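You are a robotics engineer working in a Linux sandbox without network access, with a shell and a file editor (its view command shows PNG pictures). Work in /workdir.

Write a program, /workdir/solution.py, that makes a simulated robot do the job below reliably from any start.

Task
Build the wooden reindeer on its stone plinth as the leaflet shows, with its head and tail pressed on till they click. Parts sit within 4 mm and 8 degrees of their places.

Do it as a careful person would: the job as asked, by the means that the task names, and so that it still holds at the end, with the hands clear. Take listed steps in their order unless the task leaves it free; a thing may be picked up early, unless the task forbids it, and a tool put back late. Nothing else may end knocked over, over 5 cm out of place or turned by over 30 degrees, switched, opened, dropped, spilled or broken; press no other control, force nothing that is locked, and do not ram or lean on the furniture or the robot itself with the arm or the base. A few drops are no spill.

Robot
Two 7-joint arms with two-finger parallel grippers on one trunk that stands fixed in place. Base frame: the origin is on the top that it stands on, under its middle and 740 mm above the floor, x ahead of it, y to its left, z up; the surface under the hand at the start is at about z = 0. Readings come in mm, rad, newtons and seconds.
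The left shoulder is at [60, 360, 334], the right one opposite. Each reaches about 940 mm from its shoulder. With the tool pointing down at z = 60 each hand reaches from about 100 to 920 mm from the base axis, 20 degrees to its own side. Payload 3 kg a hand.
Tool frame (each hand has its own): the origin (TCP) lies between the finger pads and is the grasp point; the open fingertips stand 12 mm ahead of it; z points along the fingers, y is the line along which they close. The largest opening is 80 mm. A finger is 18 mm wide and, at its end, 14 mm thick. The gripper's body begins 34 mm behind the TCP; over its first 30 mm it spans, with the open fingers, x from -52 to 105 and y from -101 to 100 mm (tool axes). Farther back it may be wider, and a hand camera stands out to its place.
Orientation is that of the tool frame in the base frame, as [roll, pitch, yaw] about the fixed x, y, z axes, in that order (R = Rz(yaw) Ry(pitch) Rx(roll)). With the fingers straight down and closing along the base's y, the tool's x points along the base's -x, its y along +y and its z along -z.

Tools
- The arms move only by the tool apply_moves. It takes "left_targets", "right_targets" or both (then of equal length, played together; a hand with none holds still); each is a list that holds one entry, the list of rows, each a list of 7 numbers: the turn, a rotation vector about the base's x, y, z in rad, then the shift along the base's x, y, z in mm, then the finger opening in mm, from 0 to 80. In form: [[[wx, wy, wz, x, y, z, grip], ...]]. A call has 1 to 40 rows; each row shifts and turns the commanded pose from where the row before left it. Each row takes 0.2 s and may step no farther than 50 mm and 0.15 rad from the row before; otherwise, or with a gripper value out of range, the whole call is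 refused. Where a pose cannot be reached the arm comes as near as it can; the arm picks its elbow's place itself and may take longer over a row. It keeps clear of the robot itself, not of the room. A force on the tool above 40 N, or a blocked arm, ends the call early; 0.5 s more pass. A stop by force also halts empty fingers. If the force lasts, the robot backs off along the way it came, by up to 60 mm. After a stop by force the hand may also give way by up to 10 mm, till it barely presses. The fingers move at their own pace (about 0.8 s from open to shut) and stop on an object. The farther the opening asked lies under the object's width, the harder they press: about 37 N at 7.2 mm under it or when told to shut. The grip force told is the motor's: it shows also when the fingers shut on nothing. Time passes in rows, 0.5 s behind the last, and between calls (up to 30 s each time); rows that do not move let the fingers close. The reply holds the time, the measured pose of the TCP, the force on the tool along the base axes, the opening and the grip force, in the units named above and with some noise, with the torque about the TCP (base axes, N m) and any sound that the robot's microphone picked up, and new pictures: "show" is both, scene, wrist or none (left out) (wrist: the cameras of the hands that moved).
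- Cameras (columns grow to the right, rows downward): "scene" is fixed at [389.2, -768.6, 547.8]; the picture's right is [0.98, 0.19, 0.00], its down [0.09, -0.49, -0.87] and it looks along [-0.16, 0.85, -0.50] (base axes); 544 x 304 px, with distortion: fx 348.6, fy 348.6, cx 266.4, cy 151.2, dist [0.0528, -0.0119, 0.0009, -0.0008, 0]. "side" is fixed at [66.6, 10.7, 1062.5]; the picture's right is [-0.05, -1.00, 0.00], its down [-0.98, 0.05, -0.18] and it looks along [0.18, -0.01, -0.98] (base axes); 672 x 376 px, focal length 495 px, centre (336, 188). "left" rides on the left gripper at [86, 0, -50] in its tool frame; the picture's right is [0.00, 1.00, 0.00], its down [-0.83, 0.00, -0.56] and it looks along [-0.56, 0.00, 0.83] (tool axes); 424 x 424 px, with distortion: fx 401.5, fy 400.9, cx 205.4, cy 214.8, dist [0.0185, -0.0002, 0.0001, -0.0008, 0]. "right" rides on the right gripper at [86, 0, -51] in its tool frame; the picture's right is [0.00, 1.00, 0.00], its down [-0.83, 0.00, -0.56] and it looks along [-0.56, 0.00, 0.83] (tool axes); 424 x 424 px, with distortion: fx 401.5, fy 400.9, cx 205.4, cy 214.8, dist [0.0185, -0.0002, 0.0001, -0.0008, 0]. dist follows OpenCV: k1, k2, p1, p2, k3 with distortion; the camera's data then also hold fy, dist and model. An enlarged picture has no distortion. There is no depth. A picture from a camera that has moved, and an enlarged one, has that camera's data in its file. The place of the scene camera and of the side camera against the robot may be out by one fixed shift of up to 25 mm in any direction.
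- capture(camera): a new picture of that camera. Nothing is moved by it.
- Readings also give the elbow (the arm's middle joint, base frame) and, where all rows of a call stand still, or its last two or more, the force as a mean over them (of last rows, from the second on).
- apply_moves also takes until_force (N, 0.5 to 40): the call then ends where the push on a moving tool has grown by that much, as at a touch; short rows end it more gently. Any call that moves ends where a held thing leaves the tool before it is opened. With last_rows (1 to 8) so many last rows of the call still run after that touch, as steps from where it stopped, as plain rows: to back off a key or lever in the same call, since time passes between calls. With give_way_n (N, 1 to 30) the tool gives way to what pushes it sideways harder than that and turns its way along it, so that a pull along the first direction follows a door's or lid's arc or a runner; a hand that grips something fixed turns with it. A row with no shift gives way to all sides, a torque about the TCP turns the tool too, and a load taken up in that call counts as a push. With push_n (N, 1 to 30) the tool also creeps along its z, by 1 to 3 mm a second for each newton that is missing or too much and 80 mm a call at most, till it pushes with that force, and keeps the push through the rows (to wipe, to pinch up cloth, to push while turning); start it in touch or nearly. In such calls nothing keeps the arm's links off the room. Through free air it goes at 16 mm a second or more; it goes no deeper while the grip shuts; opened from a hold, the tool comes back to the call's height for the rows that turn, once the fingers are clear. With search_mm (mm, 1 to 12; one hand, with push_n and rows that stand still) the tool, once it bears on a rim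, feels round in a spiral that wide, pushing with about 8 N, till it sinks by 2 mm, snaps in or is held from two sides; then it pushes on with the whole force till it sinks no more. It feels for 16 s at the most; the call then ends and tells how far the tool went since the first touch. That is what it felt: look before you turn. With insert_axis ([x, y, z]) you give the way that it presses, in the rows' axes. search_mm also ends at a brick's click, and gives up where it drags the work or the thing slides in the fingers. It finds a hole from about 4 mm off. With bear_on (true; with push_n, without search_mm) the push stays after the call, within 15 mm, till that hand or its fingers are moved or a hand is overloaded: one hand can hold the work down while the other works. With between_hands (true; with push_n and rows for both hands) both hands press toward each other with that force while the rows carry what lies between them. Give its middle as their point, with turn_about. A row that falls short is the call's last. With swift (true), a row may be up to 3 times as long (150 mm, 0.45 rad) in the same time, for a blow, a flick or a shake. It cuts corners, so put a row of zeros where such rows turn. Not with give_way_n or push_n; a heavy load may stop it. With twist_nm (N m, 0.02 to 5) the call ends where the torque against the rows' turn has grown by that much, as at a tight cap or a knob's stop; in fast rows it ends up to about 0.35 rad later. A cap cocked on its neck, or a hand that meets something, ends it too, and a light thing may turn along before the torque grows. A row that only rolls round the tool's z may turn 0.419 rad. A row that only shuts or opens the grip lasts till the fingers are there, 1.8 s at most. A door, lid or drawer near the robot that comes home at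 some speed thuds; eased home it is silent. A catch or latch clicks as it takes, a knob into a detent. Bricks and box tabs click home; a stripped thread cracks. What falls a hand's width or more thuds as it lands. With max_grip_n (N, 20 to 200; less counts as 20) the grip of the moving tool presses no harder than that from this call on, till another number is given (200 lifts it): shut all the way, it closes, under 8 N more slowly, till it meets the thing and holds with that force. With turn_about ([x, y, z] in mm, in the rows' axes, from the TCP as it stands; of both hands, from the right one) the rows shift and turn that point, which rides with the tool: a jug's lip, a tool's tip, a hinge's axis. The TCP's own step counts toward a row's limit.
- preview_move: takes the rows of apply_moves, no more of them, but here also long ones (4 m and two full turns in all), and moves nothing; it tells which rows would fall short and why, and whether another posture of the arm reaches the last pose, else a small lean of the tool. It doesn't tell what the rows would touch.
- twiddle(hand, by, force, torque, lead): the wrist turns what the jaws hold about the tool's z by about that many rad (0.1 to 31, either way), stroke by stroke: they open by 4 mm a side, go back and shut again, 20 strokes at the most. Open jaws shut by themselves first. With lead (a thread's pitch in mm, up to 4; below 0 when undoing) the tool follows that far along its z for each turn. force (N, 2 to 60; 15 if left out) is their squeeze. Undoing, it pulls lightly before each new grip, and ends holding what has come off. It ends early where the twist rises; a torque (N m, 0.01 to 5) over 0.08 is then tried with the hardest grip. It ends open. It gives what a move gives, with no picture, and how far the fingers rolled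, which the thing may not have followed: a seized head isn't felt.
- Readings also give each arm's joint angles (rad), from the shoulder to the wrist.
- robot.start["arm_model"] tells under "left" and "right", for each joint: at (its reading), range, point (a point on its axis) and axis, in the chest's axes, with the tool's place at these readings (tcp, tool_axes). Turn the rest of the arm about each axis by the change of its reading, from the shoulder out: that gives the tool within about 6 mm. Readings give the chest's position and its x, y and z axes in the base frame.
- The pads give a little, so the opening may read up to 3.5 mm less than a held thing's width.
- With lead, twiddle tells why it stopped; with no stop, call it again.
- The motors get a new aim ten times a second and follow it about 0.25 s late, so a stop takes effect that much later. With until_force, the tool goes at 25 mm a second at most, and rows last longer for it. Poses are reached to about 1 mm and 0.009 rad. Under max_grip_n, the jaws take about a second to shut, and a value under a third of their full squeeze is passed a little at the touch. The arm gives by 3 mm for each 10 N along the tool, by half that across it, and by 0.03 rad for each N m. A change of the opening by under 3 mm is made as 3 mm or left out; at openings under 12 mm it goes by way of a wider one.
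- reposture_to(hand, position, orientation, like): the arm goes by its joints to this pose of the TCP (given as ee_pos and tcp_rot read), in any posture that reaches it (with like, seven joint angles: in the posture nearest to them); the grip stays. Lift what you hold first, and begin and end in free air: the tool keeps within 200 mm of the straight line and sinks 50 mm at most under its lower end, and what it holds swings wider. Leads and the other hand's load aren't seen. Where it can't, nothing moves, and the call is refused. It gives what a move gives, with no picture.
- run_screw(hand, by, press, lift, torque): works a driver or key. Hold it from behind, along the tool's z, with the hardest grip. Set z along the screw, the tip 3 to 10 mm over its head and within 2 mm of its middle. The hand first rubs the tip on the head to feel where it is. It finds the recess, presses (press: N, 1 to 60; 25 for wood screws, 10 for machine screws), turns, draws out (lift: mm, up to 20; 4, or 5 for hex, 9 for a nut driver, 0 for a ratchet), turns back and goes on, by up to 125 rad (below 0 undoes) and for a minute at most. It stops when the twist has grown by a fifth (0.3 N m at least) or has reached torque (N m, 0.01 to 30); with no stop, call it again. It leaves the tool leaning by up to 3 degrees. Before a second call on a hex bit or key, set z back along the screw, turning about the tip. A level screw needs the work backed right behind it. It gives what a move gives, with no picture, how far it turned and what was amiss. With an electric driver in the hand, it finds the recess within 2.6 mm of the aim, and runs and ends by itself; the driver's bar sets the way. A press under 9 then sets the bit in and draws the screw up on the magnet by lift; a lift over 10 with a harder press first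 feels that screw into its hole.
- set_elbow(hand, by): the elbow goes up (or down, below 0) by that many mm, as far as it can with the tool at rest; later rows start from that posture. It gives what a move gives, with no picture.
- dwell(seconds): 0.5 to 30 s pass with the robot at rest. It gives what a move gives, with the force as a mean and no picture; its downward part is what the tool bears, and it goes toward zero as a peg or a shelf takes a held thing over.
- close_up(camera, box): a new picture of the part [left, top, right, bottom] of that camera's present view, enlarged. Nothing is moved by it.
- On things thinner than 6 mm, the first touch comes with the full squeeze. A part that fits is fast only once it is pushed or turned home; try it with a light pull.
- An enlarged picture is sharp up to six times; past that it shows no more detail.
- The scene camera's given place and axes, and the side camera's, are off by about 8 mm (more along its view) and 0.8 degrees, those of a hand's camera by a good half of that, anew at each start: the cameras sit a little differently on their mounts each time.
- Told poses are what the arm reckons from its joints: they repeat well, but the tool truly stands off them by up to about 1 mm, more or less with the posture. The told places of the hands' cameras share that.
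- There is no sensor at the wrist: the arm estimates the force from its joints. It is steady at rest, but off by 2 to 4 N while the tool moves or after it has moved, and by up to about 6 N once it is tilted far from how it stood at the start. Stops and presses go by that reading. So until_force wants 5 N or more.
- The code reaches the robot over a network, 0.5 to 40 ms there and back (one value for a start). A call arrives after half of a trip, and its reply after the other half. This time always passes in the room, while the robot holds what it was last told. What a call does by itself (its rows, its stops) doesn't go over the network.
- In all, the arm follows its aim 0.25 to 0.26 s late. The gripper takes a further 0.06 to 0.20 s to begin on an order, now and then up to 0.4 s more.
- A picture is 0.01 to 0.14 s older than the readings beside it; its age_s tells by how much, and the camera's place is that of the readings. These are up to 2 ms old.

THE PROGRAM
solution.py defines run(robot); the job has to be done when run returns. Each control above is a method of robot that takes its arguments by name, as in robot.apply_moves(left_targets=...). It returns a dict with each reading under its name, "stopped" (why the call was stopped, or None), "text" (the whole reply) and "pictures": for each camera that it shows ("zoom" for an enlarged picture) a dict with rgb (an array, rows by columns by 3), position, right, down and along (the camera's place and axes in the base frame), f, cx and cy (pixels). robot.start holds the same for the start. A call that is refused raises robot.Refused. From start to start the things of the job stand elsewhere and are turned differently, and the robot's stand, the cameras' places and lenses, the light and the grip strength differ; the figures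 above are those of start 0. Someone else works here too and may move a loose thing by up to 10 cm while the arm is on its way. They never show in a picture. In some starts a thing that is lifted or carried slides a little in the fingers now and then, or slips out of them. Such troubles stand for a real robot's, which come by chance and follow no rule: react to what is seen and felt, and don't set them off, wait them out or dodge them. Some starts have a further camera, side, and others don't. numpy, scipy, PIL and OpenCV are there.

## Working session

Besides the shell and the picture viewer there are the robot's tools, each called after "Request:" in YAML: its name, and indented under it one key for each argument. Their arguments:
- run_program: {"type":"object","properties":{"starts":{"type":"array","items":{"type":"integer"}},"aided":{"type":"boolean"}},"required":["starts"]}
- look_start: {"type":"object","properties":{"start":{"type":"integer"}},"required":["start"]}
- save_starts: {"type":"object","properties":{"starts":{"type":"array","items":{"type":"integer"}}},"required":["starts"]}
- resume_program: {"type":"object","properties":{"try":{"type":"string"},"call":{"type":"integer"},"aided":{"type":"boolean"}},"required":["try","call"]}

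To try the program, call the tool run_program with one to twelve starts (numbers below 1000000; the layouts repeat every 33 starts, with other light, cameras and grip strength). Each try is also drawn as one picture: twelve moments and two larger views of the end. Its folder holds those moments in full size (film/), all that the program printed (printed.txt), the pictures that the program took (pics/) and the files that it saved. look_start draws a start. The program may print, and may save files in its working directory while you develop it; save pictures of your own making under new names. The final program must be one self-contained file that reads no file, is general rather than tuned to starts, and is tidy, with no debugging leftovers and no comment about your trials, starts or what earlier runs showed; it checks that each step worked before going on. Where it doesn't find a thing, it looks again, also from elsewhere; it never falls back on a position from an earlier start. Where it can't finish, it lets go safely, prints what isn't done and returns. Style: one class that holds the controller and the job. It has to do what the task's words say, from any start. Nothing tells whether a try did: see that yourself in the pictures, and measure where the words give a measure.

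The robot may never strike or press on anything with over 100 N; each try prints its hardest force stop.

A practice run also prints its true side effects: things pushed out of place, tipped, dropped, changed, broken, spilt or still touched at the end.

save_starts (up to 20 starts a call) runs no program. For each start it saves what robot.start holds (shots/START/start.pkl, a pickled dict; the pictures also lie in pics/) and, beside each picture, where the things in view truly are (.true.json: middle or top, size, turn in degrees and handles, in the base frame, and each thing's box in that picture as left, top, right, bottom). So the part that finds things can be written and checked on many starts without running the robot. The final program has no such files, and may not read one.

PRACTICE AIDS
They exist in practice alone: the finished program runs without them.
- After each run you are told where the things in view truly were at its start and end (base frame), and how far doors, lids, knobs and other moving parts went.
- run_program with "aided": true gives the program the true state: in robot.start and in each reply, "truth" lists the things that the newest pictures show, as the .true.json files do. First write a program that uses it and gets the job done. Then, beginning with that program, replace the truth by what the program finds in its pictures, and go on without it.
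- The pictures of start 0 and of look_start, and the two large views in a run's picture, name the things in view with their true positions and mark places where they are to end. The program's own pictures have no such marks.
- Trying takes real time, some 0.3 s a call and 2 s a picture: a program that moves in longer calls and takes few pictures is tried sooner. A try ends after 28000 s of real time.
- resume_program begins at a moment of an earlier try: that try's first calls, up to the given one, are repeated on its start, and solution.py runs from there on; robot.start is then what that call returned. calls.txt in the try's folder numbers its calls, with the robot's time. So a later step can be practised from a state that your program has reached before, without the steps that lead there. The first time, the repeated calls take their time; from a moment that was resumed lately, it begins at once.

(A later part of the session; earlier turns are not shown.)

```bash
cd /workdir; cat dev/env.sh; cat dev/mk.sh; wc -l dev/*.py; cat dev/d_job.py
```

```text
export OMP_NUM_THREADS=1 OPENBLAS_NUM_THREADS=1 PYTHONPATH=/workdir/dev:$PYTHONPATH
#!/bin/bash
cd /workdir/dev; cat a_geom.py a2_parts.py consts.py b_vis.py b2_find.py c_motion.py d_job.py dbg.py "$@" > ../solution.py
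   222 dev/a2_parts.py
   202 dev/a_geom.py
   462 dev/b2_find.py
   146 dev/b_vis.py
   124 dev/base.py
   326 dev/c_motion.py
    32 dev/calib0.py
    20 dev/cam0.py
    13 dev/cases.py
    75 dev/consts.py
   774 dev/d_job.py
    40 dev/data.py
   160 dev/dbg.py
    44 dev/dropgen.py
    40 dev/droptest.py
    61 dev/dryrun.py
     9 dev/ed.py
    35 dev/kin0.py
     4 dev/mkfinal.py
    12 dev/mont.py
    15 dev/nom.py
    40 dev/ortho.py
    35 dev/plantest.py
    41 dev/replay.py
    42 dev/replay2.py
     7 dev/sab.py
    61 dev/shapefit.py
    38 dev/shapes0.py
    29 dev/sum.py
    19 dev/t1.py
    41 dev/thumbtest.py
  3169 total
    # ------------------------------------------------------------ getting to know the table

    def rise(self):
        """Lift both hands clear of whatever stands on the table, and park them."""
        for hand in HANDS:
            x, y, z = self.tool(hand)[:3, 3]
            self.move(hand, frame([min(x, 500), np.clip(y, -500, 400), max(z, 400)], self.tool(hand)[:3, :3]), 40)
            self.park(hand)

    def overview(self, again):
        """Pictures of the whole table from above; from other places when it is looked over again."""
        views = []
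        for hand, side in zip(HANDS, (1, -1)):
            for place in ((230, 430), (440, 380), (460, 100), (190, 130)):
                target = np.r_[np.multiply(place, [1, side]) + again * self.random.uniform(-90, 90, 2), 0]
                if self.look(hand, target, 76 if again else 90, [500]):
                    views.append(self.snap(hand))
            self.park(hand)
        return views

    def on_table(self, place):
        """Whether a place lies on the table's top, outside the robot's feet and the camera post."""
        feet = [np.linalg.norm(place[:2] - arm.points[0, :2] + [10, 0]) for arm in self.arms.values()]
        return (-70 < place[0] < self.bounds.far - 5 and self.bounds.right < place[1] < self.bounds.left - 5
                and min(feet) > 96 and np.linalg.norm(place[:2]) > 55)

    def doubt(self, thing):
        """How much less a find counts for lying along a wall's foot, or where a closer look has found nothing."""
        x, y, _ = middle(thing)
        return 0.15 * (x > self.bounds.far - 20 or y > self.bounds.left - 20) + 0.08 * sum(
            decoy.kind == thing.kind and np.linalg.norm(middle(decoy) - middle(thing)) < 25 for decoy in self.decoys)

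    def find_parts(self, views, wanted, known):
        """The wanted parts (a list of kinds), as far as views show them in places that known things don't fill."""
        backs, found = [thing for thing in self.built if thing.kind == "body"], []
        for tone in sorted({PARTS[kind].tone for kind in wanted}):
            places = [(place, FLOORS) for place in spots(views, tone, self.tints, 30) if self.on_table(place)]
            for body in backs if tone != "wood" else ():
                top = carry(body.pose, [0, 0, 40])[2]
                places += [(place, (top,)) for place in spots(views, tone, self.tints, top + 8)
                           if box_distance(np.r_[place, top], *boxes_of(body)[0][:2]) < 10]
            found += filter(None, [identify(views, kind, place, 26, self.tints, known, 3, floors)
                                   for place, floors in places for kind in sorted(set(wanted)) if PARTS[kind].tone == tone])
        wanted, parts = list(wanted), []
        for thing in found:
            thing.score -= self.doubt(thing)
        for thing in sorted(found, key=lambda thing: -thing.score):
            if thing.kind in wanted and thing.score > 0.25 and not any(overlap(thing, other) for other in [*parts, *known]):
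                wanted.remove(thing.kind)
                parts.append(thing)
        return sorted(parts, key=lambda thing: -thing.pose[2, 2])

    def survey(self):
        """Find the plinth, the edges of the table and the leaflet, calibrate the cameras, and find the parts."""
        for again in (False, True, True):
            views = self.overview(again)
            self.tints = {hand: table_tint([view for view in views if view.hand == hand]) for hand in HANDS}
            plinth, bounds = find_plinth(views, self.tints), find_room(views, self.tints)
            sheet = find_sheet(views, self.tints, bounds)
            if plinth and sheet.match > 0.35:
                self.bounds, self.sheet, self.built = bounds, sheet, [plinth]
                if self.calibrate(plinth):
                    break
        else:
            raise RuntimeError("the plinth and the leaflet were not both found")
        for view in views:
            view.pose = view.told @ self.mounts[view.hand]
        self.bounds = find_room(views, self.tints)
        self.follow_sheet(views)
        self.boards = find_boards(views, self.tints)
        self.loose = self.find_parts(views, ORDER, self.built)
        if sum(thing.score > 0.48 for thing in self.loose) < len(ORDER):
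            self.search()

    def calibrate(self, plinth):
        """Fit the places of both hand cameras to pictures of the plinth. False if they don't agree."""
        views, unseen = [], [slab([0, -900, 0], [900, 900, 110])]
        for hand in HANDS:
            own = []
            for along, reach in ((-50, 250), (50, 390), (40, 250), (-40, 390)):
                if self.look(hand, carry(plinth.pose, [along, 0, 0]), 55, [reach, reach + 40], own, blinds_of([self.sheet]),
                             self.obstacles() + self.robot_obstacles(hand) + unseen):
                    own.append(self.snap(hand))
            views += own
            self.park(hand)
        plinth.slack = LEVEL
        mounts = {hand: np.eye(4) for hand in HANDS}
        fit(views, [plinth], (9, 7, 5, 3.5, 2.5, 1.5, 1, 0.6, 0.4), mounts=mounts)
        if len(views) < 6 or min(agreement([view], plinth) for view in views) < 0.4:
            return False
        self.mounts = mounts
        return True

    def search(self, *sure):
        """Look over the whole table again: for what stands on it, and the parts to be fitted but those that are sure."""
        views, wanted = self.overview(True), list(self.missing())
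        self.follow_sheet(views)
        self.follow_plinth(views)
        for new in find_boards(views, self.tints):
            if new.match > 0.45 and all(spacing(old, new) > 4 for old in self.boards):
                self.boards = [new] + [old for old in self.boards if spacing(old, new) > 200]
        for thing in sure:
            wanted.remove(thing.kind)
        found = [*self.find_parts(views, wanted, [*self.built, *sure]), *sure]
        for old in self.loose:
            missing = sum(thing.kind == old.kind for thing in found + self.built) < ORDER.count(old.kind)
            if missing and not any(overlap(old, new) for new in found):
                found.append(old)
        self.loose = found

    def follow_sheet(self, views):
        """Take over the leaflet's place where views show it well, and mark it as barring their sight."""
        found = find_sheet(views, self.tints, self.bounds)
        if found.match > min(0.6, self.sheet.match - 0.05):
            self.sheet = found
        for view in views:
            view.blinds += blinds_of([self.sheet])

    def follow_plinth(self, views):
        """If views show that the plinth has been moved, move all that is built along with it."""
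        found, old = find_plinth(views, self.tints), self.built[0].pose
        if found:
            pose = fitted(views, make_thing("plinth", found.pose, LEVEL), (4, 2.5, 1.5, 1)).pose
            motion = min(pose @ FLIPPED, key=lambda twin: angle(twin[:3, 0], old[:3, 0])) @ inverse(old)
            corners = carry(old, found.model.corners)
            if np.abs(carry(motion, corners) - corners).max() > 2.5:
                for thing in self.built:
                    thing.pose = motion @ thing.pose

    def handiest(self, point, reach):
        """Both hands, first the one whose shoulder is more nearly at this reach from a point."""
        return sorted(HANDS, key=lambda hand: abs(np.linalg.norm((point - self.arms[hand].points[0])[:2]) - reach))

    def views_of(self, hand, points, elevation, reach, span, blinds=()):
        """Two pictures of points from different sides, as far as a hand's camera gets there."""
        views = []
        for _ in range(2):
            if self.look(hand, points, elevation, [reach, reach + 60], views, blinds_of([*blinds, self.sheet])):
                views.append(self.snap(hand, np.mean(points, 0), span))
        return views

    def inspect(self, thing, look_round=True):
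        """Measure a loose part from close by. If it isn't there, look for it nearby. False if it is gone."""
        hand = self.handiest(middle(thing), 330)[0]
        self.make_way(hand)
        others = without(self.loose + self.built, thing)
        points = middle(thing) + 0.3 * thing.model.radius * CORNERS
        views = self.views_of(hand, points, 58, 250, 3.2 * thing.model.radius + 30, others)
        found = len(views) == 2 and recognise(views, thing, self.tints, others)
        if found:
            thing.pose = refined(views, found)
            for board in self.boards:
                board.pose = fitted(views, make_thing("board", board.pose, TRIM), (3, 2, 1.2, 0.7)).pose
            return True
        if look_round:
            for found in self.find_parts(self.views_of(hand, points, 76, 400, 600, others), [thing.kind], others):
                thing.pose = found.pose
                return self.inspect(thing, False)
        return False

    def locate(self, kind):
        """The last listed loose part of this kind, freshly measured; or None after a new search of the table."""
        for thing in [thing for thing in self.loose if thing.kind == kind][-1:]:
            expected = copy.copy(thing)
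            if self.inspect(thing):
                if spacing(thing, expected) > 12:  # other things may have moved with it
                    self.search(thing)
                return thing
            self.loose = without(self.loose, thing)
            self.decoys.append(thing)
        self.search()
        return None

    # ------------------------------------------------------------ planning

    def seats(self, kind):
        """The poses that a part of this kind may still take."""
        seats = self.offset @ parent_of(kind, self.built).pose @ PARTS[kind].seats
        taken = [thing.pose[:3, 3] for thing in self.built if thing.kind == kind]
        return np.array([seat for seat in seats if all(np.linalg.norm(seat[:3, 3] - place) > 8 for place in taken)])

    def choice(self, kind, seats):
        """The seats to be tried first: for a leg the farther one, for the body that with more room round the head."""
        if kind == "leg":
            return seats[[seats[:, 0, 3].argmax()]]
        if kind != "body":
            return seats
        heads = carry(seats, [43, 0, 130])
        room = distance(heads[:, None], 0.0, self.obstacles(*self.built, *self.loose)[1:], 170)
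        shoulders = np.array([arm.points[0] for arm in self.arms.values()])
        reach = np.linalg.norm(heads[:, None, :2] - shoulders[:, :2], axis=2)
        return seats[[np.argmax(room - 0.5 * np.maximum(0, 400 - reach).sum(1) - 0.05 * reach[:, 1])]]

    def free_spots(self, thing):
        """A few roomy spots on the table for a part, if possible far from everything tall."""
        places = np.array([(x, y, 10.0) for x in range(150, 640, 20)
                           for y in range(int(self.bounds.right) + 110, int(self.bounds.left) - 80, 20)])
        room, headroom = (distance(places[:, None] + height * Z, 0.0, self.obstacles(thing)[1:] + self.feet(), 180)
                          for height in (0, 130))
        merit = np.minimum(room, headroom - 50) - np.linalg.norm(places[:, :2] - [350, 0], axis=1) / 50
        merit[room < thing.model.radius + 12] = -np.inf
        spots, least = [], merit.max() - 50
        while len(spots) < 4 and merit.max() > least:
            spots.append(places[merit.argmax()] * [1, 1, 0])
            merit[np.linalg.norm(places - spots[-1], axis=1) < 110] = -np.inf
        return np.reshape(spots, (-1, 3))

    def edge_spots(self, thing):
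        """A few free spots for a part along the boards' edges, where a hand can come at it from lower down."""
        ways = turn(Z, [0, 90, 180, 270])
        inset, outside = ([[x, y, 0] for y in (-55, 55)] for x in (132 - thing.model.radius, 220))
        places, hands = (np.reshape([carry(board.pose, points @ ways) for board in self.boards], (-1, 1, 3))
                         for points in (inset, outside))
        obstacles = self.obstacles(thing, *self.boards)[1:] + self.feet()
        room = np.minimum(distance(places, thing.model.radius, obstacles, 80), distance(hands + 30 * Z, 50.0, obstacles, 80))
        return places[[k for k in np.argsort(-room)[:4] if room[k] > 25], 0]

    def free_rests(self, thing, downs):
        """Poses in which a part could lie on free spots, with one of these sides down."""
        spots = np.vstack([self.free_spots(thing), self.edge_spots(thing)])
        poses = resting(thing.model, [(down, 0, range(0, 360, 45)) for down in downs])
        return (frame(spots[:, None]) @ poses).reshape(-1, 4, 4)

    def strain(self, thing, tools, rises):
        """By hand and grasp: the arm's effort, and its postures drawn back, at the part, and risen with it."""
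        effort, joints = np.zeros((2, len(tools))), np.zeros((2, len(tools), 3, 7))
        for k, hand in enumerate(HANDS if len(tools) else ()):
            joints[k], effort[k] = self.postures(
                hand, course(tools, rises), self.obstacles(thing) + self.robot_obstacles(hand, PARKED),
                seeds=int(np.clip(3000 / len(tools), 6, 40)))
        for hand, miss in self.misses:
            effort[HANDS.index(hand), (np.abs(tools - miss)[:, :3] < [0.4, 0.4, 0.4, 20]).all((1, 2))] += 7
        return effort, joints

    def efforts(self, thing, poses, rises, costs, onward, most):
        """Grasp costs with the arms' effort added, by hand, direction, offset and pose; and the arms' postures.

        Postures are sought only for so many grasps as promise most with their onward costs.
        """
        holds, bound = grasps(thing.kind)[0], costs + onward[..., None]
        order = np.argsort(bound.min(1), axis=None)[:min(most, np.isfinite(bound.min(1)).sum())]
        way, pose = np.unravel_index(order, bound[:, 0].shape)
        effort = np.full((2,) + bound[:, 0].shape, np.inf)
        joints = np.zeros(effort.shape + (3, 7))
        effort[:, way, pose], joints[:, way, pose] = self.strain(
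            thing, poses[pose] @ holds[way, bound[way, :, pose].argmin(1)], rises[pose])
< truncated lines 283-526 >
..._obstacles(OTHER[hand], np.vstack([self.joints(hand), plan.place_joints]))
        return self.look(OTHER[hand], points, 25, [200, 260, 330, 420], earlier, blinds, obstacles, self.tool(hand)[:3, 1])

    def stands_still(self, camera):
        """Whether a camera sees what is built where it was. If not, it looks for the plinth from above."""
        view, things = self.snap(camera), [copy.copy(thing) for thing in self.built]
        fit([view], [], (3, 2, 1.2, 0.7), things)
        if max(agreement([view], thing, without(things, thing)) for thing in things) > 0.55:
            return True
        self.follow_plinth(self.views_of(camera, [middle(self.built[0])], 62, 430, 900))
        return False

    def close_view(self, camera, thing, goal):
        """A picture that spans a part and its seat."""
        points = np.vstack([carry(pose, thing.model.corners) for pose in (thing.pose, goal)])
        return self.snap(camera, (points.min(0) + points.max(0)) / 2, np.linalg.norm(np.ptp(points, axis=0)) + 25)

    def parent_shift(self, thing):
        """How far off its noted place a fit of a part has found what that part goes onto."""
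        return parent_of(thing.kind, thing.joined).pose @ inverse(parent_of(thing.kind, self.built).pose)

    def measure(self, hand, views, slack, least):
        """Fit the held part and what it goes onto to views. Returns how well the part matches, or 0 if less than asked."""
        thing = self.held(hand)
        thing.slack = slack
        best = best_fit(views, [moved(thing, slip) for slip in (SLIPS if slack is HELD else SLIPS[:1])], self.built)
        if best.match < least:
            return 0
        self.offset = self.parent_shift(best)
        self.load[hand].grip = inverse(self.tool(hand)) @ best.pose
        return best.match

    def align(self, hand, plan, height):
        """Hold the part over its seat, at a height above where they meet. False if the arm doesn't get there."""
        kind, grip = self.held(hand).kind, self.load[hand].grip
        tip = carry(grip @ inverse(plan.twin), np.mean(PARTS[kind].tips, 0))
        goal = shifted(self.goal_of(kind, plan), (PARTS[kind].depth + height) * Z)
        return self.settle(hand, goal @ inverse(grip), tip, 0.3 if height < 5 else 1.5) and self.holding(hand)

    def both_views(self, hand, plan):
        """Pictures of the held part and its seat: the other hand's, and the holding hand's."""
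        thing = self.held(hand)
        return [self.close_view(camera, thing, self.goal_of(thing.kind, plan)) for camera in (OTHER[hand], hand)]

    def line_up(self, hand, plan, least):
        """Bring the held part to just above its seat, by the pictures of both hands. False if it isn't seen well."""
        if not self.align(hand, plan, 26):
            return False
        views = self.both_views(hand, plan)
        if self.measure(hand, views, HELD, least):
            self.align(hand, plan, 9)
            views = self.both_views(hand, plan)
        if self.holding(hand) and self.watch(hand, plan, views[:1]):
            views.append(self.close_view(OTHER[hand], self.held(hand), self.goal_of(self.held(hand).kind, plan)))
        match = self.holding(hand) and self.measure(hand, views, HELD, least)
        return bool(match and self.align(hand, plan, 2)
                    and self.measure(hand, self.both_views(hand, plan), FIRM, match - 0.14) and self.align(hand, plan, 1.2))

    def shortfall(self, hand, plan):
        """How far the held part stands above its seat."""
        thing = self.held(hand)
        return thing.pose[2, 3] - self.goal_of(thing.kind, plan)[2, 3]

    def press(self, hand, length):
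        """Push down in short steps till something clicks, the push is firm or a length is used up; then ease off.

        Each step makes up for how far the arm has given sideways, so that the push stays straight.
        """
        rest, start = self.force(hand)[2], self.tool(hand)[:3, 3]
        for _ in range(20):
            push, (x, y, sunk) = self.force(hand)[2] - rest, start - self.tool(hand)[:3, 3]
            step = np.r_[np.clip([x, y], -1.2, 1.2), -2]
            if self.clicked or push > 31 or sunk > length \
                    or not self.move(hand, shifted(self.aim[hand], step), 1.4, until_force=max(5, 36 - push)):
                break
        self.move(hand, self.tool(hand))

    def slide_home(self, hand, plan, feel):
        """Slide the lined-up part onto its seat; if it bears on the rim, maybe feel for the way in. True if it is in."""
        part = PARTS[self.held(hand).kind]
        self.lower(hand, part.depth + 5, 7, 1)
        if feel and self.holding(hand) and self.shortfall(hand, plan) > part.depth - 3:
            self.move(hand, self.aim[hand], still=2, push_n=9, search_mm=3, insert_axis=[0, 0, -1])
            self.aim[hand] = self.tool(hand)
        if not self.holding(hand) or self.shortfall(hand, plan) > part.depth - 3:
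            return False
        if part.clicks:
            self.press(hand, self.shortfall(hand, plan) + 4)
        elif self.shortfall(hand, plan) > 1.5:
            self.lower(hand, self.shortfall(hand, plan) + 5, 14, 0.7)
        return part.clicks or self.shortfall(hand, plan) < 3

    def insert(self, hand, plan):
        """Carry the held part over its seat, line it up and slide it home. False if that didn't work."""
        kind, self.clicked = self.held(hand).kind, False
        for _ in range(2):
            goal = self.goal_of(kind, plan)
            if not self.carry_over(hand, goal, plan):
                return False
            if not self.watch(hand, plan):
                self.misses.append((hand, goal @ inverse(self.load[hand].grip)))
                return False
            if self.stands_still(OTHER[hand]):
                break
        return any(self.holding(hand) and self.line_up(hand, plan, 0.54 - 0.03 * attempt)
                   and self.slide_home(hand, plan, attempt > 0) for attempt in range(4))

    def seen_on_seat(self, kind, seat, afresh):
        """The part as the cameras see it on or just above a seat, from where they are or afresh from elsewhere; or None."""
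        starts = on_seat(kind, seat)
        if afresh:
            self.loose.append(starts[0])
            hand = self.handiest(seat[:3, 3], 400)[0]
            self.make_way(hand)
            points = carry(seat, MODELS[kind].corners[::4])
            views = self.views_of(hand, points, 35, 250, 2 * MODELS[kind].radius + 70, self.built)
            self.loose.pop()
        else:
            views = [self.close_view(hand, starts[0], shifted(seat, 10 * Z)) for hand in HANDS]
        best = best_fit(views, starts, self.built)
        return best if best.match > (0.5 if afresh else 0.55) else None

    def touch(self, point, stroke, obstacles):
        """Set a hand's shut fingertips on a point, with room to make a stroke from there. Returns the hand, or None."""
        slants = np.array([-40, -20, 0, 20, 40])
        tips = [[(-slant / 6, y, 12.3) for y in (-11, -7, 7, 11)] for slant in slants]
        tools = (frame(point, downward(range(0, 360, 30), slants))[:, :, None] @ inverse(frame(tips))).reshape(-1, 4, 4)
        room = np.minimum.reduce([np.minimum(finger_room(at, 0, obstacles), palm_room(at, obstacles))
                                  for at in (tools, shifted(tools, stroke / 2), shifted(tools, stroke))])
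        lead = point - carry(tools, [0, 0, 12.3])
        costs = (angle(tools[:, :3, 2], -Z) / 12) ** 2 + 8 / np.maximum(room, 1) \
            + np.linalg.norm(lead - 7 * unit(stroke), axis=1) / 4
        for hand in self.handiest(point, 520) if room.max() > 1.5 else ():
            self.make_way(hand)
            self.jaws(hand, 0)
            if self.go_to_best(hand, shifted(tools, 30 * Z), np.where(room > 1.5, costs, np.inf), sink=30):
                self.lower(hand, 34, 6, 1.2)
                return hand
        return None

    def thumb(self, thing):
        """Press a part home with the shut fingertips."""
        self.loose.append(thing)
        obstacles = self.obstacles(*[other for other in self.loose if overlap(other, thing)])
        hand = self.touch(carry(thing.pose, [0, 0, thing.model.corners[:, 2].max()]), -10 * Z, obstacles)
        if hand:
            self.press(hand, PARTS[thing.kind].depth + 3)
            self.move(hand, shifted(self.aim[hand], APPROACH * Z), 6)
        self.loose.pop()

    def drag(self, thing):
        """Draw a cramped part toward free room, with the fingertips on its top. False if they can't get there."""
        points, obstacles = carry(thing.pose, thing.model.skin), self.obstacles(thing) + self.feet()
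        depths = points[:, 2].max() - points[:, 2]
        tops = [points[depths < 0.7].mean(0), *self.random.permutation(points[depths < 3])[:8]]
        ways = turn(Z, ROUND) @ X
        room = sum(distance(points + length * ways[:, None], 0.0, obstacles[1:], 100) for length in (10, 25, 50))
        for stroke, top in itertools.product(30 * ways[np.argsort(-room)[:3]], tops):
            hand = self.touch(top, stroke, obstacles)
            if hand:
                self.move(hand, shifted(self.aim[hand], -1.2 * Z))
                self.move(hand, shifted(self.aim[hand], stroke), 2, until_force=14)
                self.move(hand, shifted(self.aim[hand], APPROACH * Z), 6)
                thing.pose = shifted(thing.pose, stroke / 2)
                return True
        return False

    def accept(self, seen, seat):
        """Count a seen part as built if it is home on its seat; one that has still to click is pressed on first."""
        part, seat = PARTS[seen.kind], inverse(self.offset) @ seat
        error = twist_between(self.parent_shift(seen) @ seat, seen.pose)
        turned_by = np.degrees(np.linalg.norm(error[:2] if len(part.twins) > 2 else error[:3]))
        if turned_by > 7 or np.linalg.norm(error[3:5]) > 3:
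            return False
        for _ in range(2 * part.clicks):
            if not self.clicked:
                self.thumb(make_thing(seen.kind, seen.pose))
                seen.pose, error[5] = shifted(seen.pose, -error[5] * Z), 0
        if error[5] < 3:
            self.built.append(make_thing(seen.kind, seat @ frame(axes=spin(error[2] * Z))))
        return error[5] < 3

    def confirm(self, released, plan):
        """See that a part that has left the hand sits on its seat, if need be by a second look. If not, list it as loose."""
        seat, seen = self.goal_of(released.kind, plan) @ inverse(plan.twin), None
        for afresh in (False, True) if over(released, seat) else ():
            seen = self.seen_on_seat(released.kind, seat, afresh) or seen
            if seen and self.accept(seen, seat):
                return True
        self.loose.append(make_thing(seen.kind, seen.pose) if seen else fallen(released))
        return False

    def seated_after_all(self, kind):
        """Whether a part that is listed as loose at a seat, or has gone missing there, turns out to sit on it."""
        listed = [thing for thing in self.loose + self.decoys if thing.kind == kind]
        looks = [(self.seen_on_seat(kind, seat, True), seat) for seat in self.seats(kind)
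                 if any(over(thing, seat) for thing in listed)]
        seen, seat = max(looks, key=lambda look: look[0].match if look[0] else 0, default=(None, None))
        if not (seen and self.accept(seen, seat)):
            return False
        self.loose = [thing for thing in self.loose if not overlap(thing, seen)]
        return True

    def lay_aside(self, thing, plan):
        """Take a part to the place on the table that a plan has for it."""
        if self.pick(thing, plan) and self.carry_over(plan.hand, plan.goal, plan):
            self.lay_down(plan.hand)

    def clear_away(self, thing):
        """Take a part that is in the way to a free spot. False if there is no plan for that."""
        for downs in (PARTS[thing.kind].lays, [-thing.pose[2, :3]]) if self.inspect(thing) else ():
            plan = self.plan(thing, self.free_rests(thing, downs), False, False)
            if plan:
                self.lay_aside(thing, plan)
                return True
        return False

    def make_room(self, thing):
        """Help a part that can't be taken to its seat: pinch it and lay it elsewhere, clear its way, or drag it clear."""
        plan = None if pegged(thing) else self.pinch_plan(thing)
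        if plan:
            return self.pick(thing, plan) and self.put_away(plan.hand)
        blocker = self.blocker(thing)
        return (blocker and self.clear_away(blocker) or not pegged(thing) and self.drag(thing)
                or any(self.clear_away(other) for other in without(self.neighbours(thing), blocker)))

    def fit_part(self, kind):
        """One attempt to bring a part of this kind to its seat, or nearer to it. True if it sits there afterwards."""
        self.offset = np.eye(4)
        if self.seated_after_all(kind):
            return True
        thing = self.locate(kind)
        if thing is None:
            return False
        plan = self.best_plan(thing)
        if plan is None:
            self.make_room(thing)
        elif not plan.final:
            self.lay_aside(thing, plan)
        elif self.pick(thing, plan) and (self.insert(plan.hand, plan) or not self.holding(plan.hand)):
            return self.confirm(self.let_go(plan.hand), plan)
        return False

    def attempt(self, kind):
        """Empty the hands and fit a part. If an arm has met something unforeseen, look the table over first."""
        try:
            if not all([self.clear_hand(hand) for hand in HANDS]):
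                return False
            if self.bumped:
                self.search()
                self.bumped = False
            return self.fit_part(kind)
        except InterruptedError as error:
            print(f"Stopped: {error}.")
            self.bumped = True
            return False

    def missing(self):
        """The kinds of the parts that are still to be fitted."""
        return ORDER[len(self.built[1:]):]

    def build(self):
        self.rise()
        self.survey()
        for kind in ORDER:
            if not any(self.attempt(kind) for _ in range(ATTEMPTS)):
                raise RuntimeError(f"the {kind} could not be fitted")
            if PARTS[kind].clicks and not self.clicked:
                print(f"The {kind} was pressed on firmly, but no click was heard.")

    def withdraw(self):
        """Lay down whatever is still held, and take both hands out of the way."""
        for step in (self.clear_hand, self.park):
            for hand in HANDS * 2:
                with contextlib.suppress(InterruptedError, self.robot.Refused):
                    step(hand)


def run(robot):
    builder = ReindeerBuilder(robot)
    try:
        builder.build()
    except Exception as error:
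        print(f"Not finished: {error}. Still to be fitted: {', '.join(builder.missing())}.")
    builder.withdraw()
```

```bash
cd /workdir; sed -n 280,530p dev/d_job.py
```

```text
        return Record(cost=total[best], hand=HANDS[k], hold=holds[way, offset], width=widths[way], margin=margin,
                      give=8, lift=LIFT * Z, start=starts[i], pick_joints=pick_joints[k, way, i],
                      final=j < len(ends) - len(rests), twin=twins[j % len(twins)], goal=ends[j], height=heights[j],
                      place_joints=place_joints[k, way, j])

    def best_plan(self, thing):
        """A direct plan if there is a good one; else one with a detour, or with less room for the fingers."""
        seats = self.seats(thing.kind)
        choice, plans = self.choice(thing.kind, seats), []
        for goals, detour, tight in ((choice, False, False), (choice, True, False), (seats, True, True)):
            plans += filter(None, [self.plan(thing, goals, detour, tight)])
            if any(plan.cost < (16 if detour else 7) for plan in plans):
                break
        return min((plan for plan in plans if plan.cost < 16), key=lambda plan: plan.cost, default=None)

    def pinch_plan(self, thing):
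        """The best way to pinch a part just as it lies, so as to lay it down in a better way; or None."""
        found, obstacles = [], self.obstacles(thing) + self.feet(5)
        for axes in downward(HALF_ROUND, SLANTS).reshape(-1, 3, 3):
            tools, widths, costs = pinches(thing, axes)
            order = np.argsort(costs + 99 * (finger_room(tools, widths + 7, obstacles, 1) < 1))[:40]
            for flip in FLIPPED if len(order) else ():
                turned_tools = tools[order] @ flip
                way_out = carry(frame(-np.outer([8, 20, 35], axes[:, 2])) @ thing.pose, thing.model.skin)
                total = costs[order] + crowding(turned_tools, widths[order], obstacles, 3.5, 0) \
                    + layings(thing.kind, inverse(thing.pose) @ turned_tools)[1].min(1) \
                    + (angle(axes[:, 2], -Z) / 50) ** 2 + distance(way_out, 0.0, obstacles, 0).min() ** 2
                if total.min() < 30:
                    found.append((turned_tools[total.argmin()], widths[order][total.argmin()], total.min()))
        if not found:
            return None
        tools, widths, costs = map(np.array, zip(*found))
        effort, joints = self.strain(thing, tools, np.zeros(len(tools)))
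        k, i = np.unravel_index((costs + effort).argmin(), effort.shape)
        return None if np.isinf(effort[k, i]) else Record(
            cost=costs[i] + effort[k, i], hand=HANDS[k], hold=inverse(thing.pose) @ tools[i], width=widths[i], margin=3.5,
            give=widths[i], lift=-APPROACH * tools[i, :3, 2], start=thing.pose, pick_joints=joints[k, i])

    def neighbours(self, thing):
        """The loose parts near a part, the nearest first."""
        near = [other for other in without(self.loose, thing) if spacing(other, thing) < 220]
        return sorted(near, key=lambda other: spacing(other, thing) - other.model.radius)

    def blocker(self, thing):
        """The loose part that most keeps the fingers from a part, or None."""
        starts, own = upright_twin(thing) @ PARTS[thing.kind].twins, grasps(thing.kind)[2][..., None]
        return min([None, *self.neighbours(thing)], key=lambda other: bool(other) + (
            grasp_costs(thing.kind, starts, self.obstacles(thing, other) + self.feet(), 6, 60) + own).min())

    # ------------------------------------------------------------ taking a part and laying it down

    def settle(self, hand, goal, point=(0, 0, 0), within=0.35):
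        """Go to a pose, and make up for what the arm falls short of it at a point of the tool. False if it stays off."""
        shift = goal[:3, 3] - self.tool(hand)[:3, 3]
        if np.linalg.norm(shift) < 3:
            self.move(hand, self.corrected(hand, goal), 8, still=1)
        elif not self.move(hand, goal, 8, still=1, until_force=10 if shift[2] < 0 else 30):
            return False
        for leave in within + 0.06 * np.arange(9):
            error = twist_between(self.tool(hand), goal, point)
            if np.linalg.norm(error[3:5]) < leave and abs(error[5]) < 2 * leave and np.linalg.norm(error[:3]) < 0.014:
                break
            if np.linalg.norm(error[3:]) > 4:
                break
            self.move(hand, nudged(self.aim[hand], 0.8 * error, carry(self.aim[hand], point)), 8, still=1)
        return np.linalg.norm(twist_between(self.tool(hand), goal, point)[3:5]) < within + 1

    def corrected(self, hand, goal):
        """The aim that brings the tool to a goal if the arm stays as far off its aim as it is now."""
        return goal @ inverse(self.tool(hand)) @ self.aim[hand]

    def lower(self, hand, length, force, step):
        """Go down till the push has grown by a force. True if it has."""
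        count = int(np.ceil(length / (30 * step)))
        return any(not self.move(hand, shifted(self.aim[hand], -length / count * Z), step, until_force=force)
                   for _ in range(count))

    def held(self, hand):
        """The held part, where the hand's reading puts it."""
        load, tool = self.load[hand], self.tool(hand)
        load.thing.pose, load.thing.slack, load.thing.slack_axes = tool @ load.grip, HELD, tool[:3, :3]
        load.thing.pivot = carry(inverse(load.grip), [0, 0, 3])
        return load.thing

    def come_near(self, hand, joints, pose):
        """Go to a pose among the parts, if possible from above them and feeling the way down. False if it doesn't get there."""
        rise = ABOVE_PARTS - carry(pose, HAND_MARKS)[:, 2].min()
        poses = shifted(pose, np.outer([1 / 3, 2 / 3, 1], rise * Z))
        above, good = solve(self.arms[hand], poses, np.tile(joints, (3, 1)))
        room = self.room_for(hand, above, self.obstacles() + self.robot_obstacles(hand))[:, :2].min()
        if not (rise > 5 and good.all() and room > 2 and self.travel(hand, above[-1], poses[-1]) and self.in_reach(hand, pose)):
            return self.travel(hand, joints, pose)
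        if self.move(hand, pose, 5, until_force=10):
            return True
        self.move(hand, poses[-1], 10)
        return False

    def reach_for(self, thing, plan):
        """Bring the open fingers round a part. False if it isn't where it was, or if they don't get there."""
        hand, others = plan.hand, without(self.loose + self.built, thing)
        thing.pose = plan.start
        self.make_way(hand)
        self.jaws(hand, plan.width + 2 * plan.margin)
        if self.come_near(hand, plan.pick_joints[0], backed(thing.pose @ plan.hold, APPROACH)):
            view = self.snap(hand, middle(thing), 2.6 * thing.model.radius + 20)
            view.blinds += blinds_of(others) + blinds_of(self.boards, -1)
            seen = fitted([view], make_thing(thing.kind, thing.pose, KNOWN), (2.5, 1.5, 1, 0.6, 0.4))
            if seen.match < 0.42:
                return False
            thing.pose = seen.pose
            grasp = thing.pose @ plan.hold
            if self.in_reach(hand, grasp, shifted(grasp, plan.lift / 2)):
                if self.move(hand, backed(grasp, 4), 6, until_force=9):
                    self.settle(hand, backed(grasp, 3), within=0.6)
                    self.move(hand, self.corrected(hand, grasp), 1, until_force=7)
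                if np.linalg.norm(twist_between(grasp, self.tool(hand))[3:]) < 2.8:
                    return True
                self.move(hand, backed(grasp, APPROACH), 6)
                self.misses += itertools.product(HANDS, grasp @ FLIPPED)
                return False
        self.misses.append((hand, plan.start @ plan.hold))
        return False

    def pick(self, thing, plan):
        """Take a part and lift it. False if it isn't in the hand afterwards."""
        hand = plan.hand
        if not self.reach_for(thing, plan):
            return False
        self.jaws(hand, 0)
        self.loose = without(self.loose, thing)
        self.load[hand] = Record(thing=thing, opening=plan.width + 8, grip=inverse(plan.hold))
        if not (self.holding(hand) and -plan.give < self.gap(hand) - plan.width < 4):
            self.misses.append((hand, plan.start @ plan.hold))
            self.loose.append(self.let_go(hand))
            return False
        for share, step in ((0.27, 3), (0.73, 10)):
            if self.holding(hand):
                self.move(hand, shifted(self.aim[hand], share * plan.lift), step)
        return self.holding(hand)

    def let_go(self, hand):
        """Open the fingers and draw the hand back along them. Returns the part that they held."""
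        thing, opening = self.held(hand), self.load[hand].opening
        self.load[hand] = None
        self.jaws(hand, opening)
        self.move(hand, backed(self.aim[hand], APPROACH), 6)
        return make_thing(thing.kind, thing.pose)

    def lay_down(self, hand):
        """Lower the held part till it touches down or the hand all but touches the table, and let go of it."""
        room = self.hand_room(hand, self.tool(hand)[None], self.obstacles()[:1], 200)[0]
        self.lower(hand, min(lowest(self.held(hand)) + 3, room - 1) - 25, 8, 5)
        if self.holding(hand):
            self.lower(hand, 25, 6, 1.2)
        self.loose.append(fallen(self.let_go(hand)))

    def put_away(self, hand):
        """Lay the held part on a free spot of the table, on the handiest side that the grip allows."""
        thing, grip = self.held(hand), self.load[hand].grip
        heights, costs = (array[0] for array in layings(thing.kind, inverse(grip)[None]))
        axes = downward(range(0, 360, 30), SLANTS)
        tools = frame(-(axes @ carry(grip, thing.model.centre)) * [1, 1, 0] + np.outer(heights, Z), axes)
        tools = shifted(tools, self.free_spots(thing)[:, None, None]).reshape(-1, 4, 4)
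        self.make_way(hand)
        room = self.hand_room(hand, tools, self.obstacles()[1:] + self.feet())
        costs = np.where(room > 12, np.resize(costs, len(tools)), np.inf)
        if self.holding(hand) and self.go_to_best(hand, shifted(tools, LIFT * Z), costs, sink=LIFT):
            self.lay_down(hand)

    def clear_hand(self, hand):
        """Empty a hand after a step went wrong; False if it can't. A part that has left it is expected below it."""
        if self.load[hand] and self.holding(hand):
            self.move(hand, shifted(self.aim[hand], 40 * Z), 6)
            self.put_away(hand)
        if self.load[hand] and not self.holding(hand):
            self.loose.append(fallen(self.held(hand)))
            self.load[hand] = None
            self.move(hand, shifted(self.aim[hand], 30 * Z), 10)
        return self.load[hand] is None

    # ------------------------------------------------------------ fitting a part

    def goal_of(self, kind, plan):
        """The free seat next to the planned one, turned as the plan has it."""
        return min(self.seats(kind) @ plan.twin,
                   key=lambda goal: np.linalg.norm(twist_between(goal, plan.goal) * [100, 100, 100, 1, 1, 1]))

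    def carry_over(self, hand, goal, plan):
        """Carry the held part to where it hovers over a goal. False if it doesn't get there."""
        tool = goal @ inverse(self.load[hand].grip)
        self.make_way(hand)
        joints, cost = self.postures(hand, course(tool[None], [plan.height]), self.obstacles() + self.robot_obstacles(hand),
                                     12, plan.place_joints[0])
        if np.isfinite(cost[0]) and self.travel(hand, joints[0, 2], shifted(tool, plan.height * Z)):
            plan.place_joints = joints[0]
            if self.holding(hand) and self.in_reach(hand, tool):
                return True
        if self.holding(hand):
            self.misses.append((hand, tool))
        return False

    def watch(self, hand, plan, earlier=()):
        """Bring the other hand's camera to where it sees the held part meet its seat."""
        thing = self.held(hand)
        part, goal = PARTS[thing.kind], self.goal_of(thing.kind, plan)
        hover = shifted(goal, (part.depth + 9) * Z)
        entries = carry(goal @ inverse(plan.twin), part.tips) + (part.depth + 1) * Z
        points = np.vstack([entries + offset for offset in (4 * X, -4 * X, 4 * Y, -4 * Y, 6 * Z)])
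        blinds = blinds_of(self.built + self.loose + [self.sheet]) + [
            (thing.model, hover, -0.2), (hand_shape(round(self.gap(hand)), True), hover @ inverse(self.load[hand].grip), 3)]
        obstacles = self.obstacles() + self.robot_obstacles(OTHER[hand], np.vstack([self.joints(hand), plan.place_joints]))
        return self.look(OTHER[hand], points, 25, [200, 260, 330, 420], earlier, blinds, obstacles, self.tool(hand)[:3, 1])

    def stands_still(self, camera):
        """Whether a camera sees what is built where it was. If not, it looks for the plinth from above."""
        view, things = self.snap(camera), [copy.copy(thing) for thing in self.built]
        fit([view], [], (3, 2, 1.2, 0.7), things)
        if max(agreement([view], thing, without(things, thing)) for thing in things) > 0.55:
            return True
        self.follow_plinth(self.views_of(camera, [middle(self.built[0])], 62, 430, 900))
        return False

    def close_view(self, camera, thing, goal):
        """A picture that spans a part and its seat."""
        points = np.vstack([carry(pose, thing.model.corners) for pose in (thing.pose, goal)])
        return self.snap(camera, (points.min(0) + points.max(0)) / 2, np.linalg.norm(np.ptp(points, axis=0)) + 25)

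    def parent_shift(self, thing):
        """How far off its noted place a fit of a part has found what that part goes onto."""
        return parent_of(thing.kind, thing.joined).pose @ inverse(parent_of(thing.kind, self.built).pose)

    def measure(self, hand, views, slack, least):
        """Fit the held part and what it goes onto to views. Returns how well the part matches, or 0 if less than asked."""
        thing = self.held(hand)
        thing.slack = slack
        best = best_fit(views, [moved(thing, slip) for slip in (SLIPS if slack is HELD else SLIPS[:1])], self.built)
        if best.match < least:
            return 0
        self.offset = self.parent_shift(best)
        self.load[hand].grip = inverse(self.tool(hand)) @ best.pose
        return best.match

    def align(self, hand, plan, height):
        """Hold the part over its seat, at a height above where they meet. False if the arm doesn't get there."""
        kind, grip = self.held(hand).kind, self.load[hand].grip
        tip = carry(grip @ inverse(plan.twin), np.mean(PARTS[kind].tips, 0))
        goal = shifted(self.goal_of(kind, plan), (PARTS[kind].depth + height) * Z)
        return self.settle(hand, goal @ inverse(grip), tip, 0.3 if height < 5 else 1.5) and self.holding(hand)

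    def both_views(self, hand, plan):
        """Pictures of the held part and its seat: the other hand's, and the holding hand's."""
```

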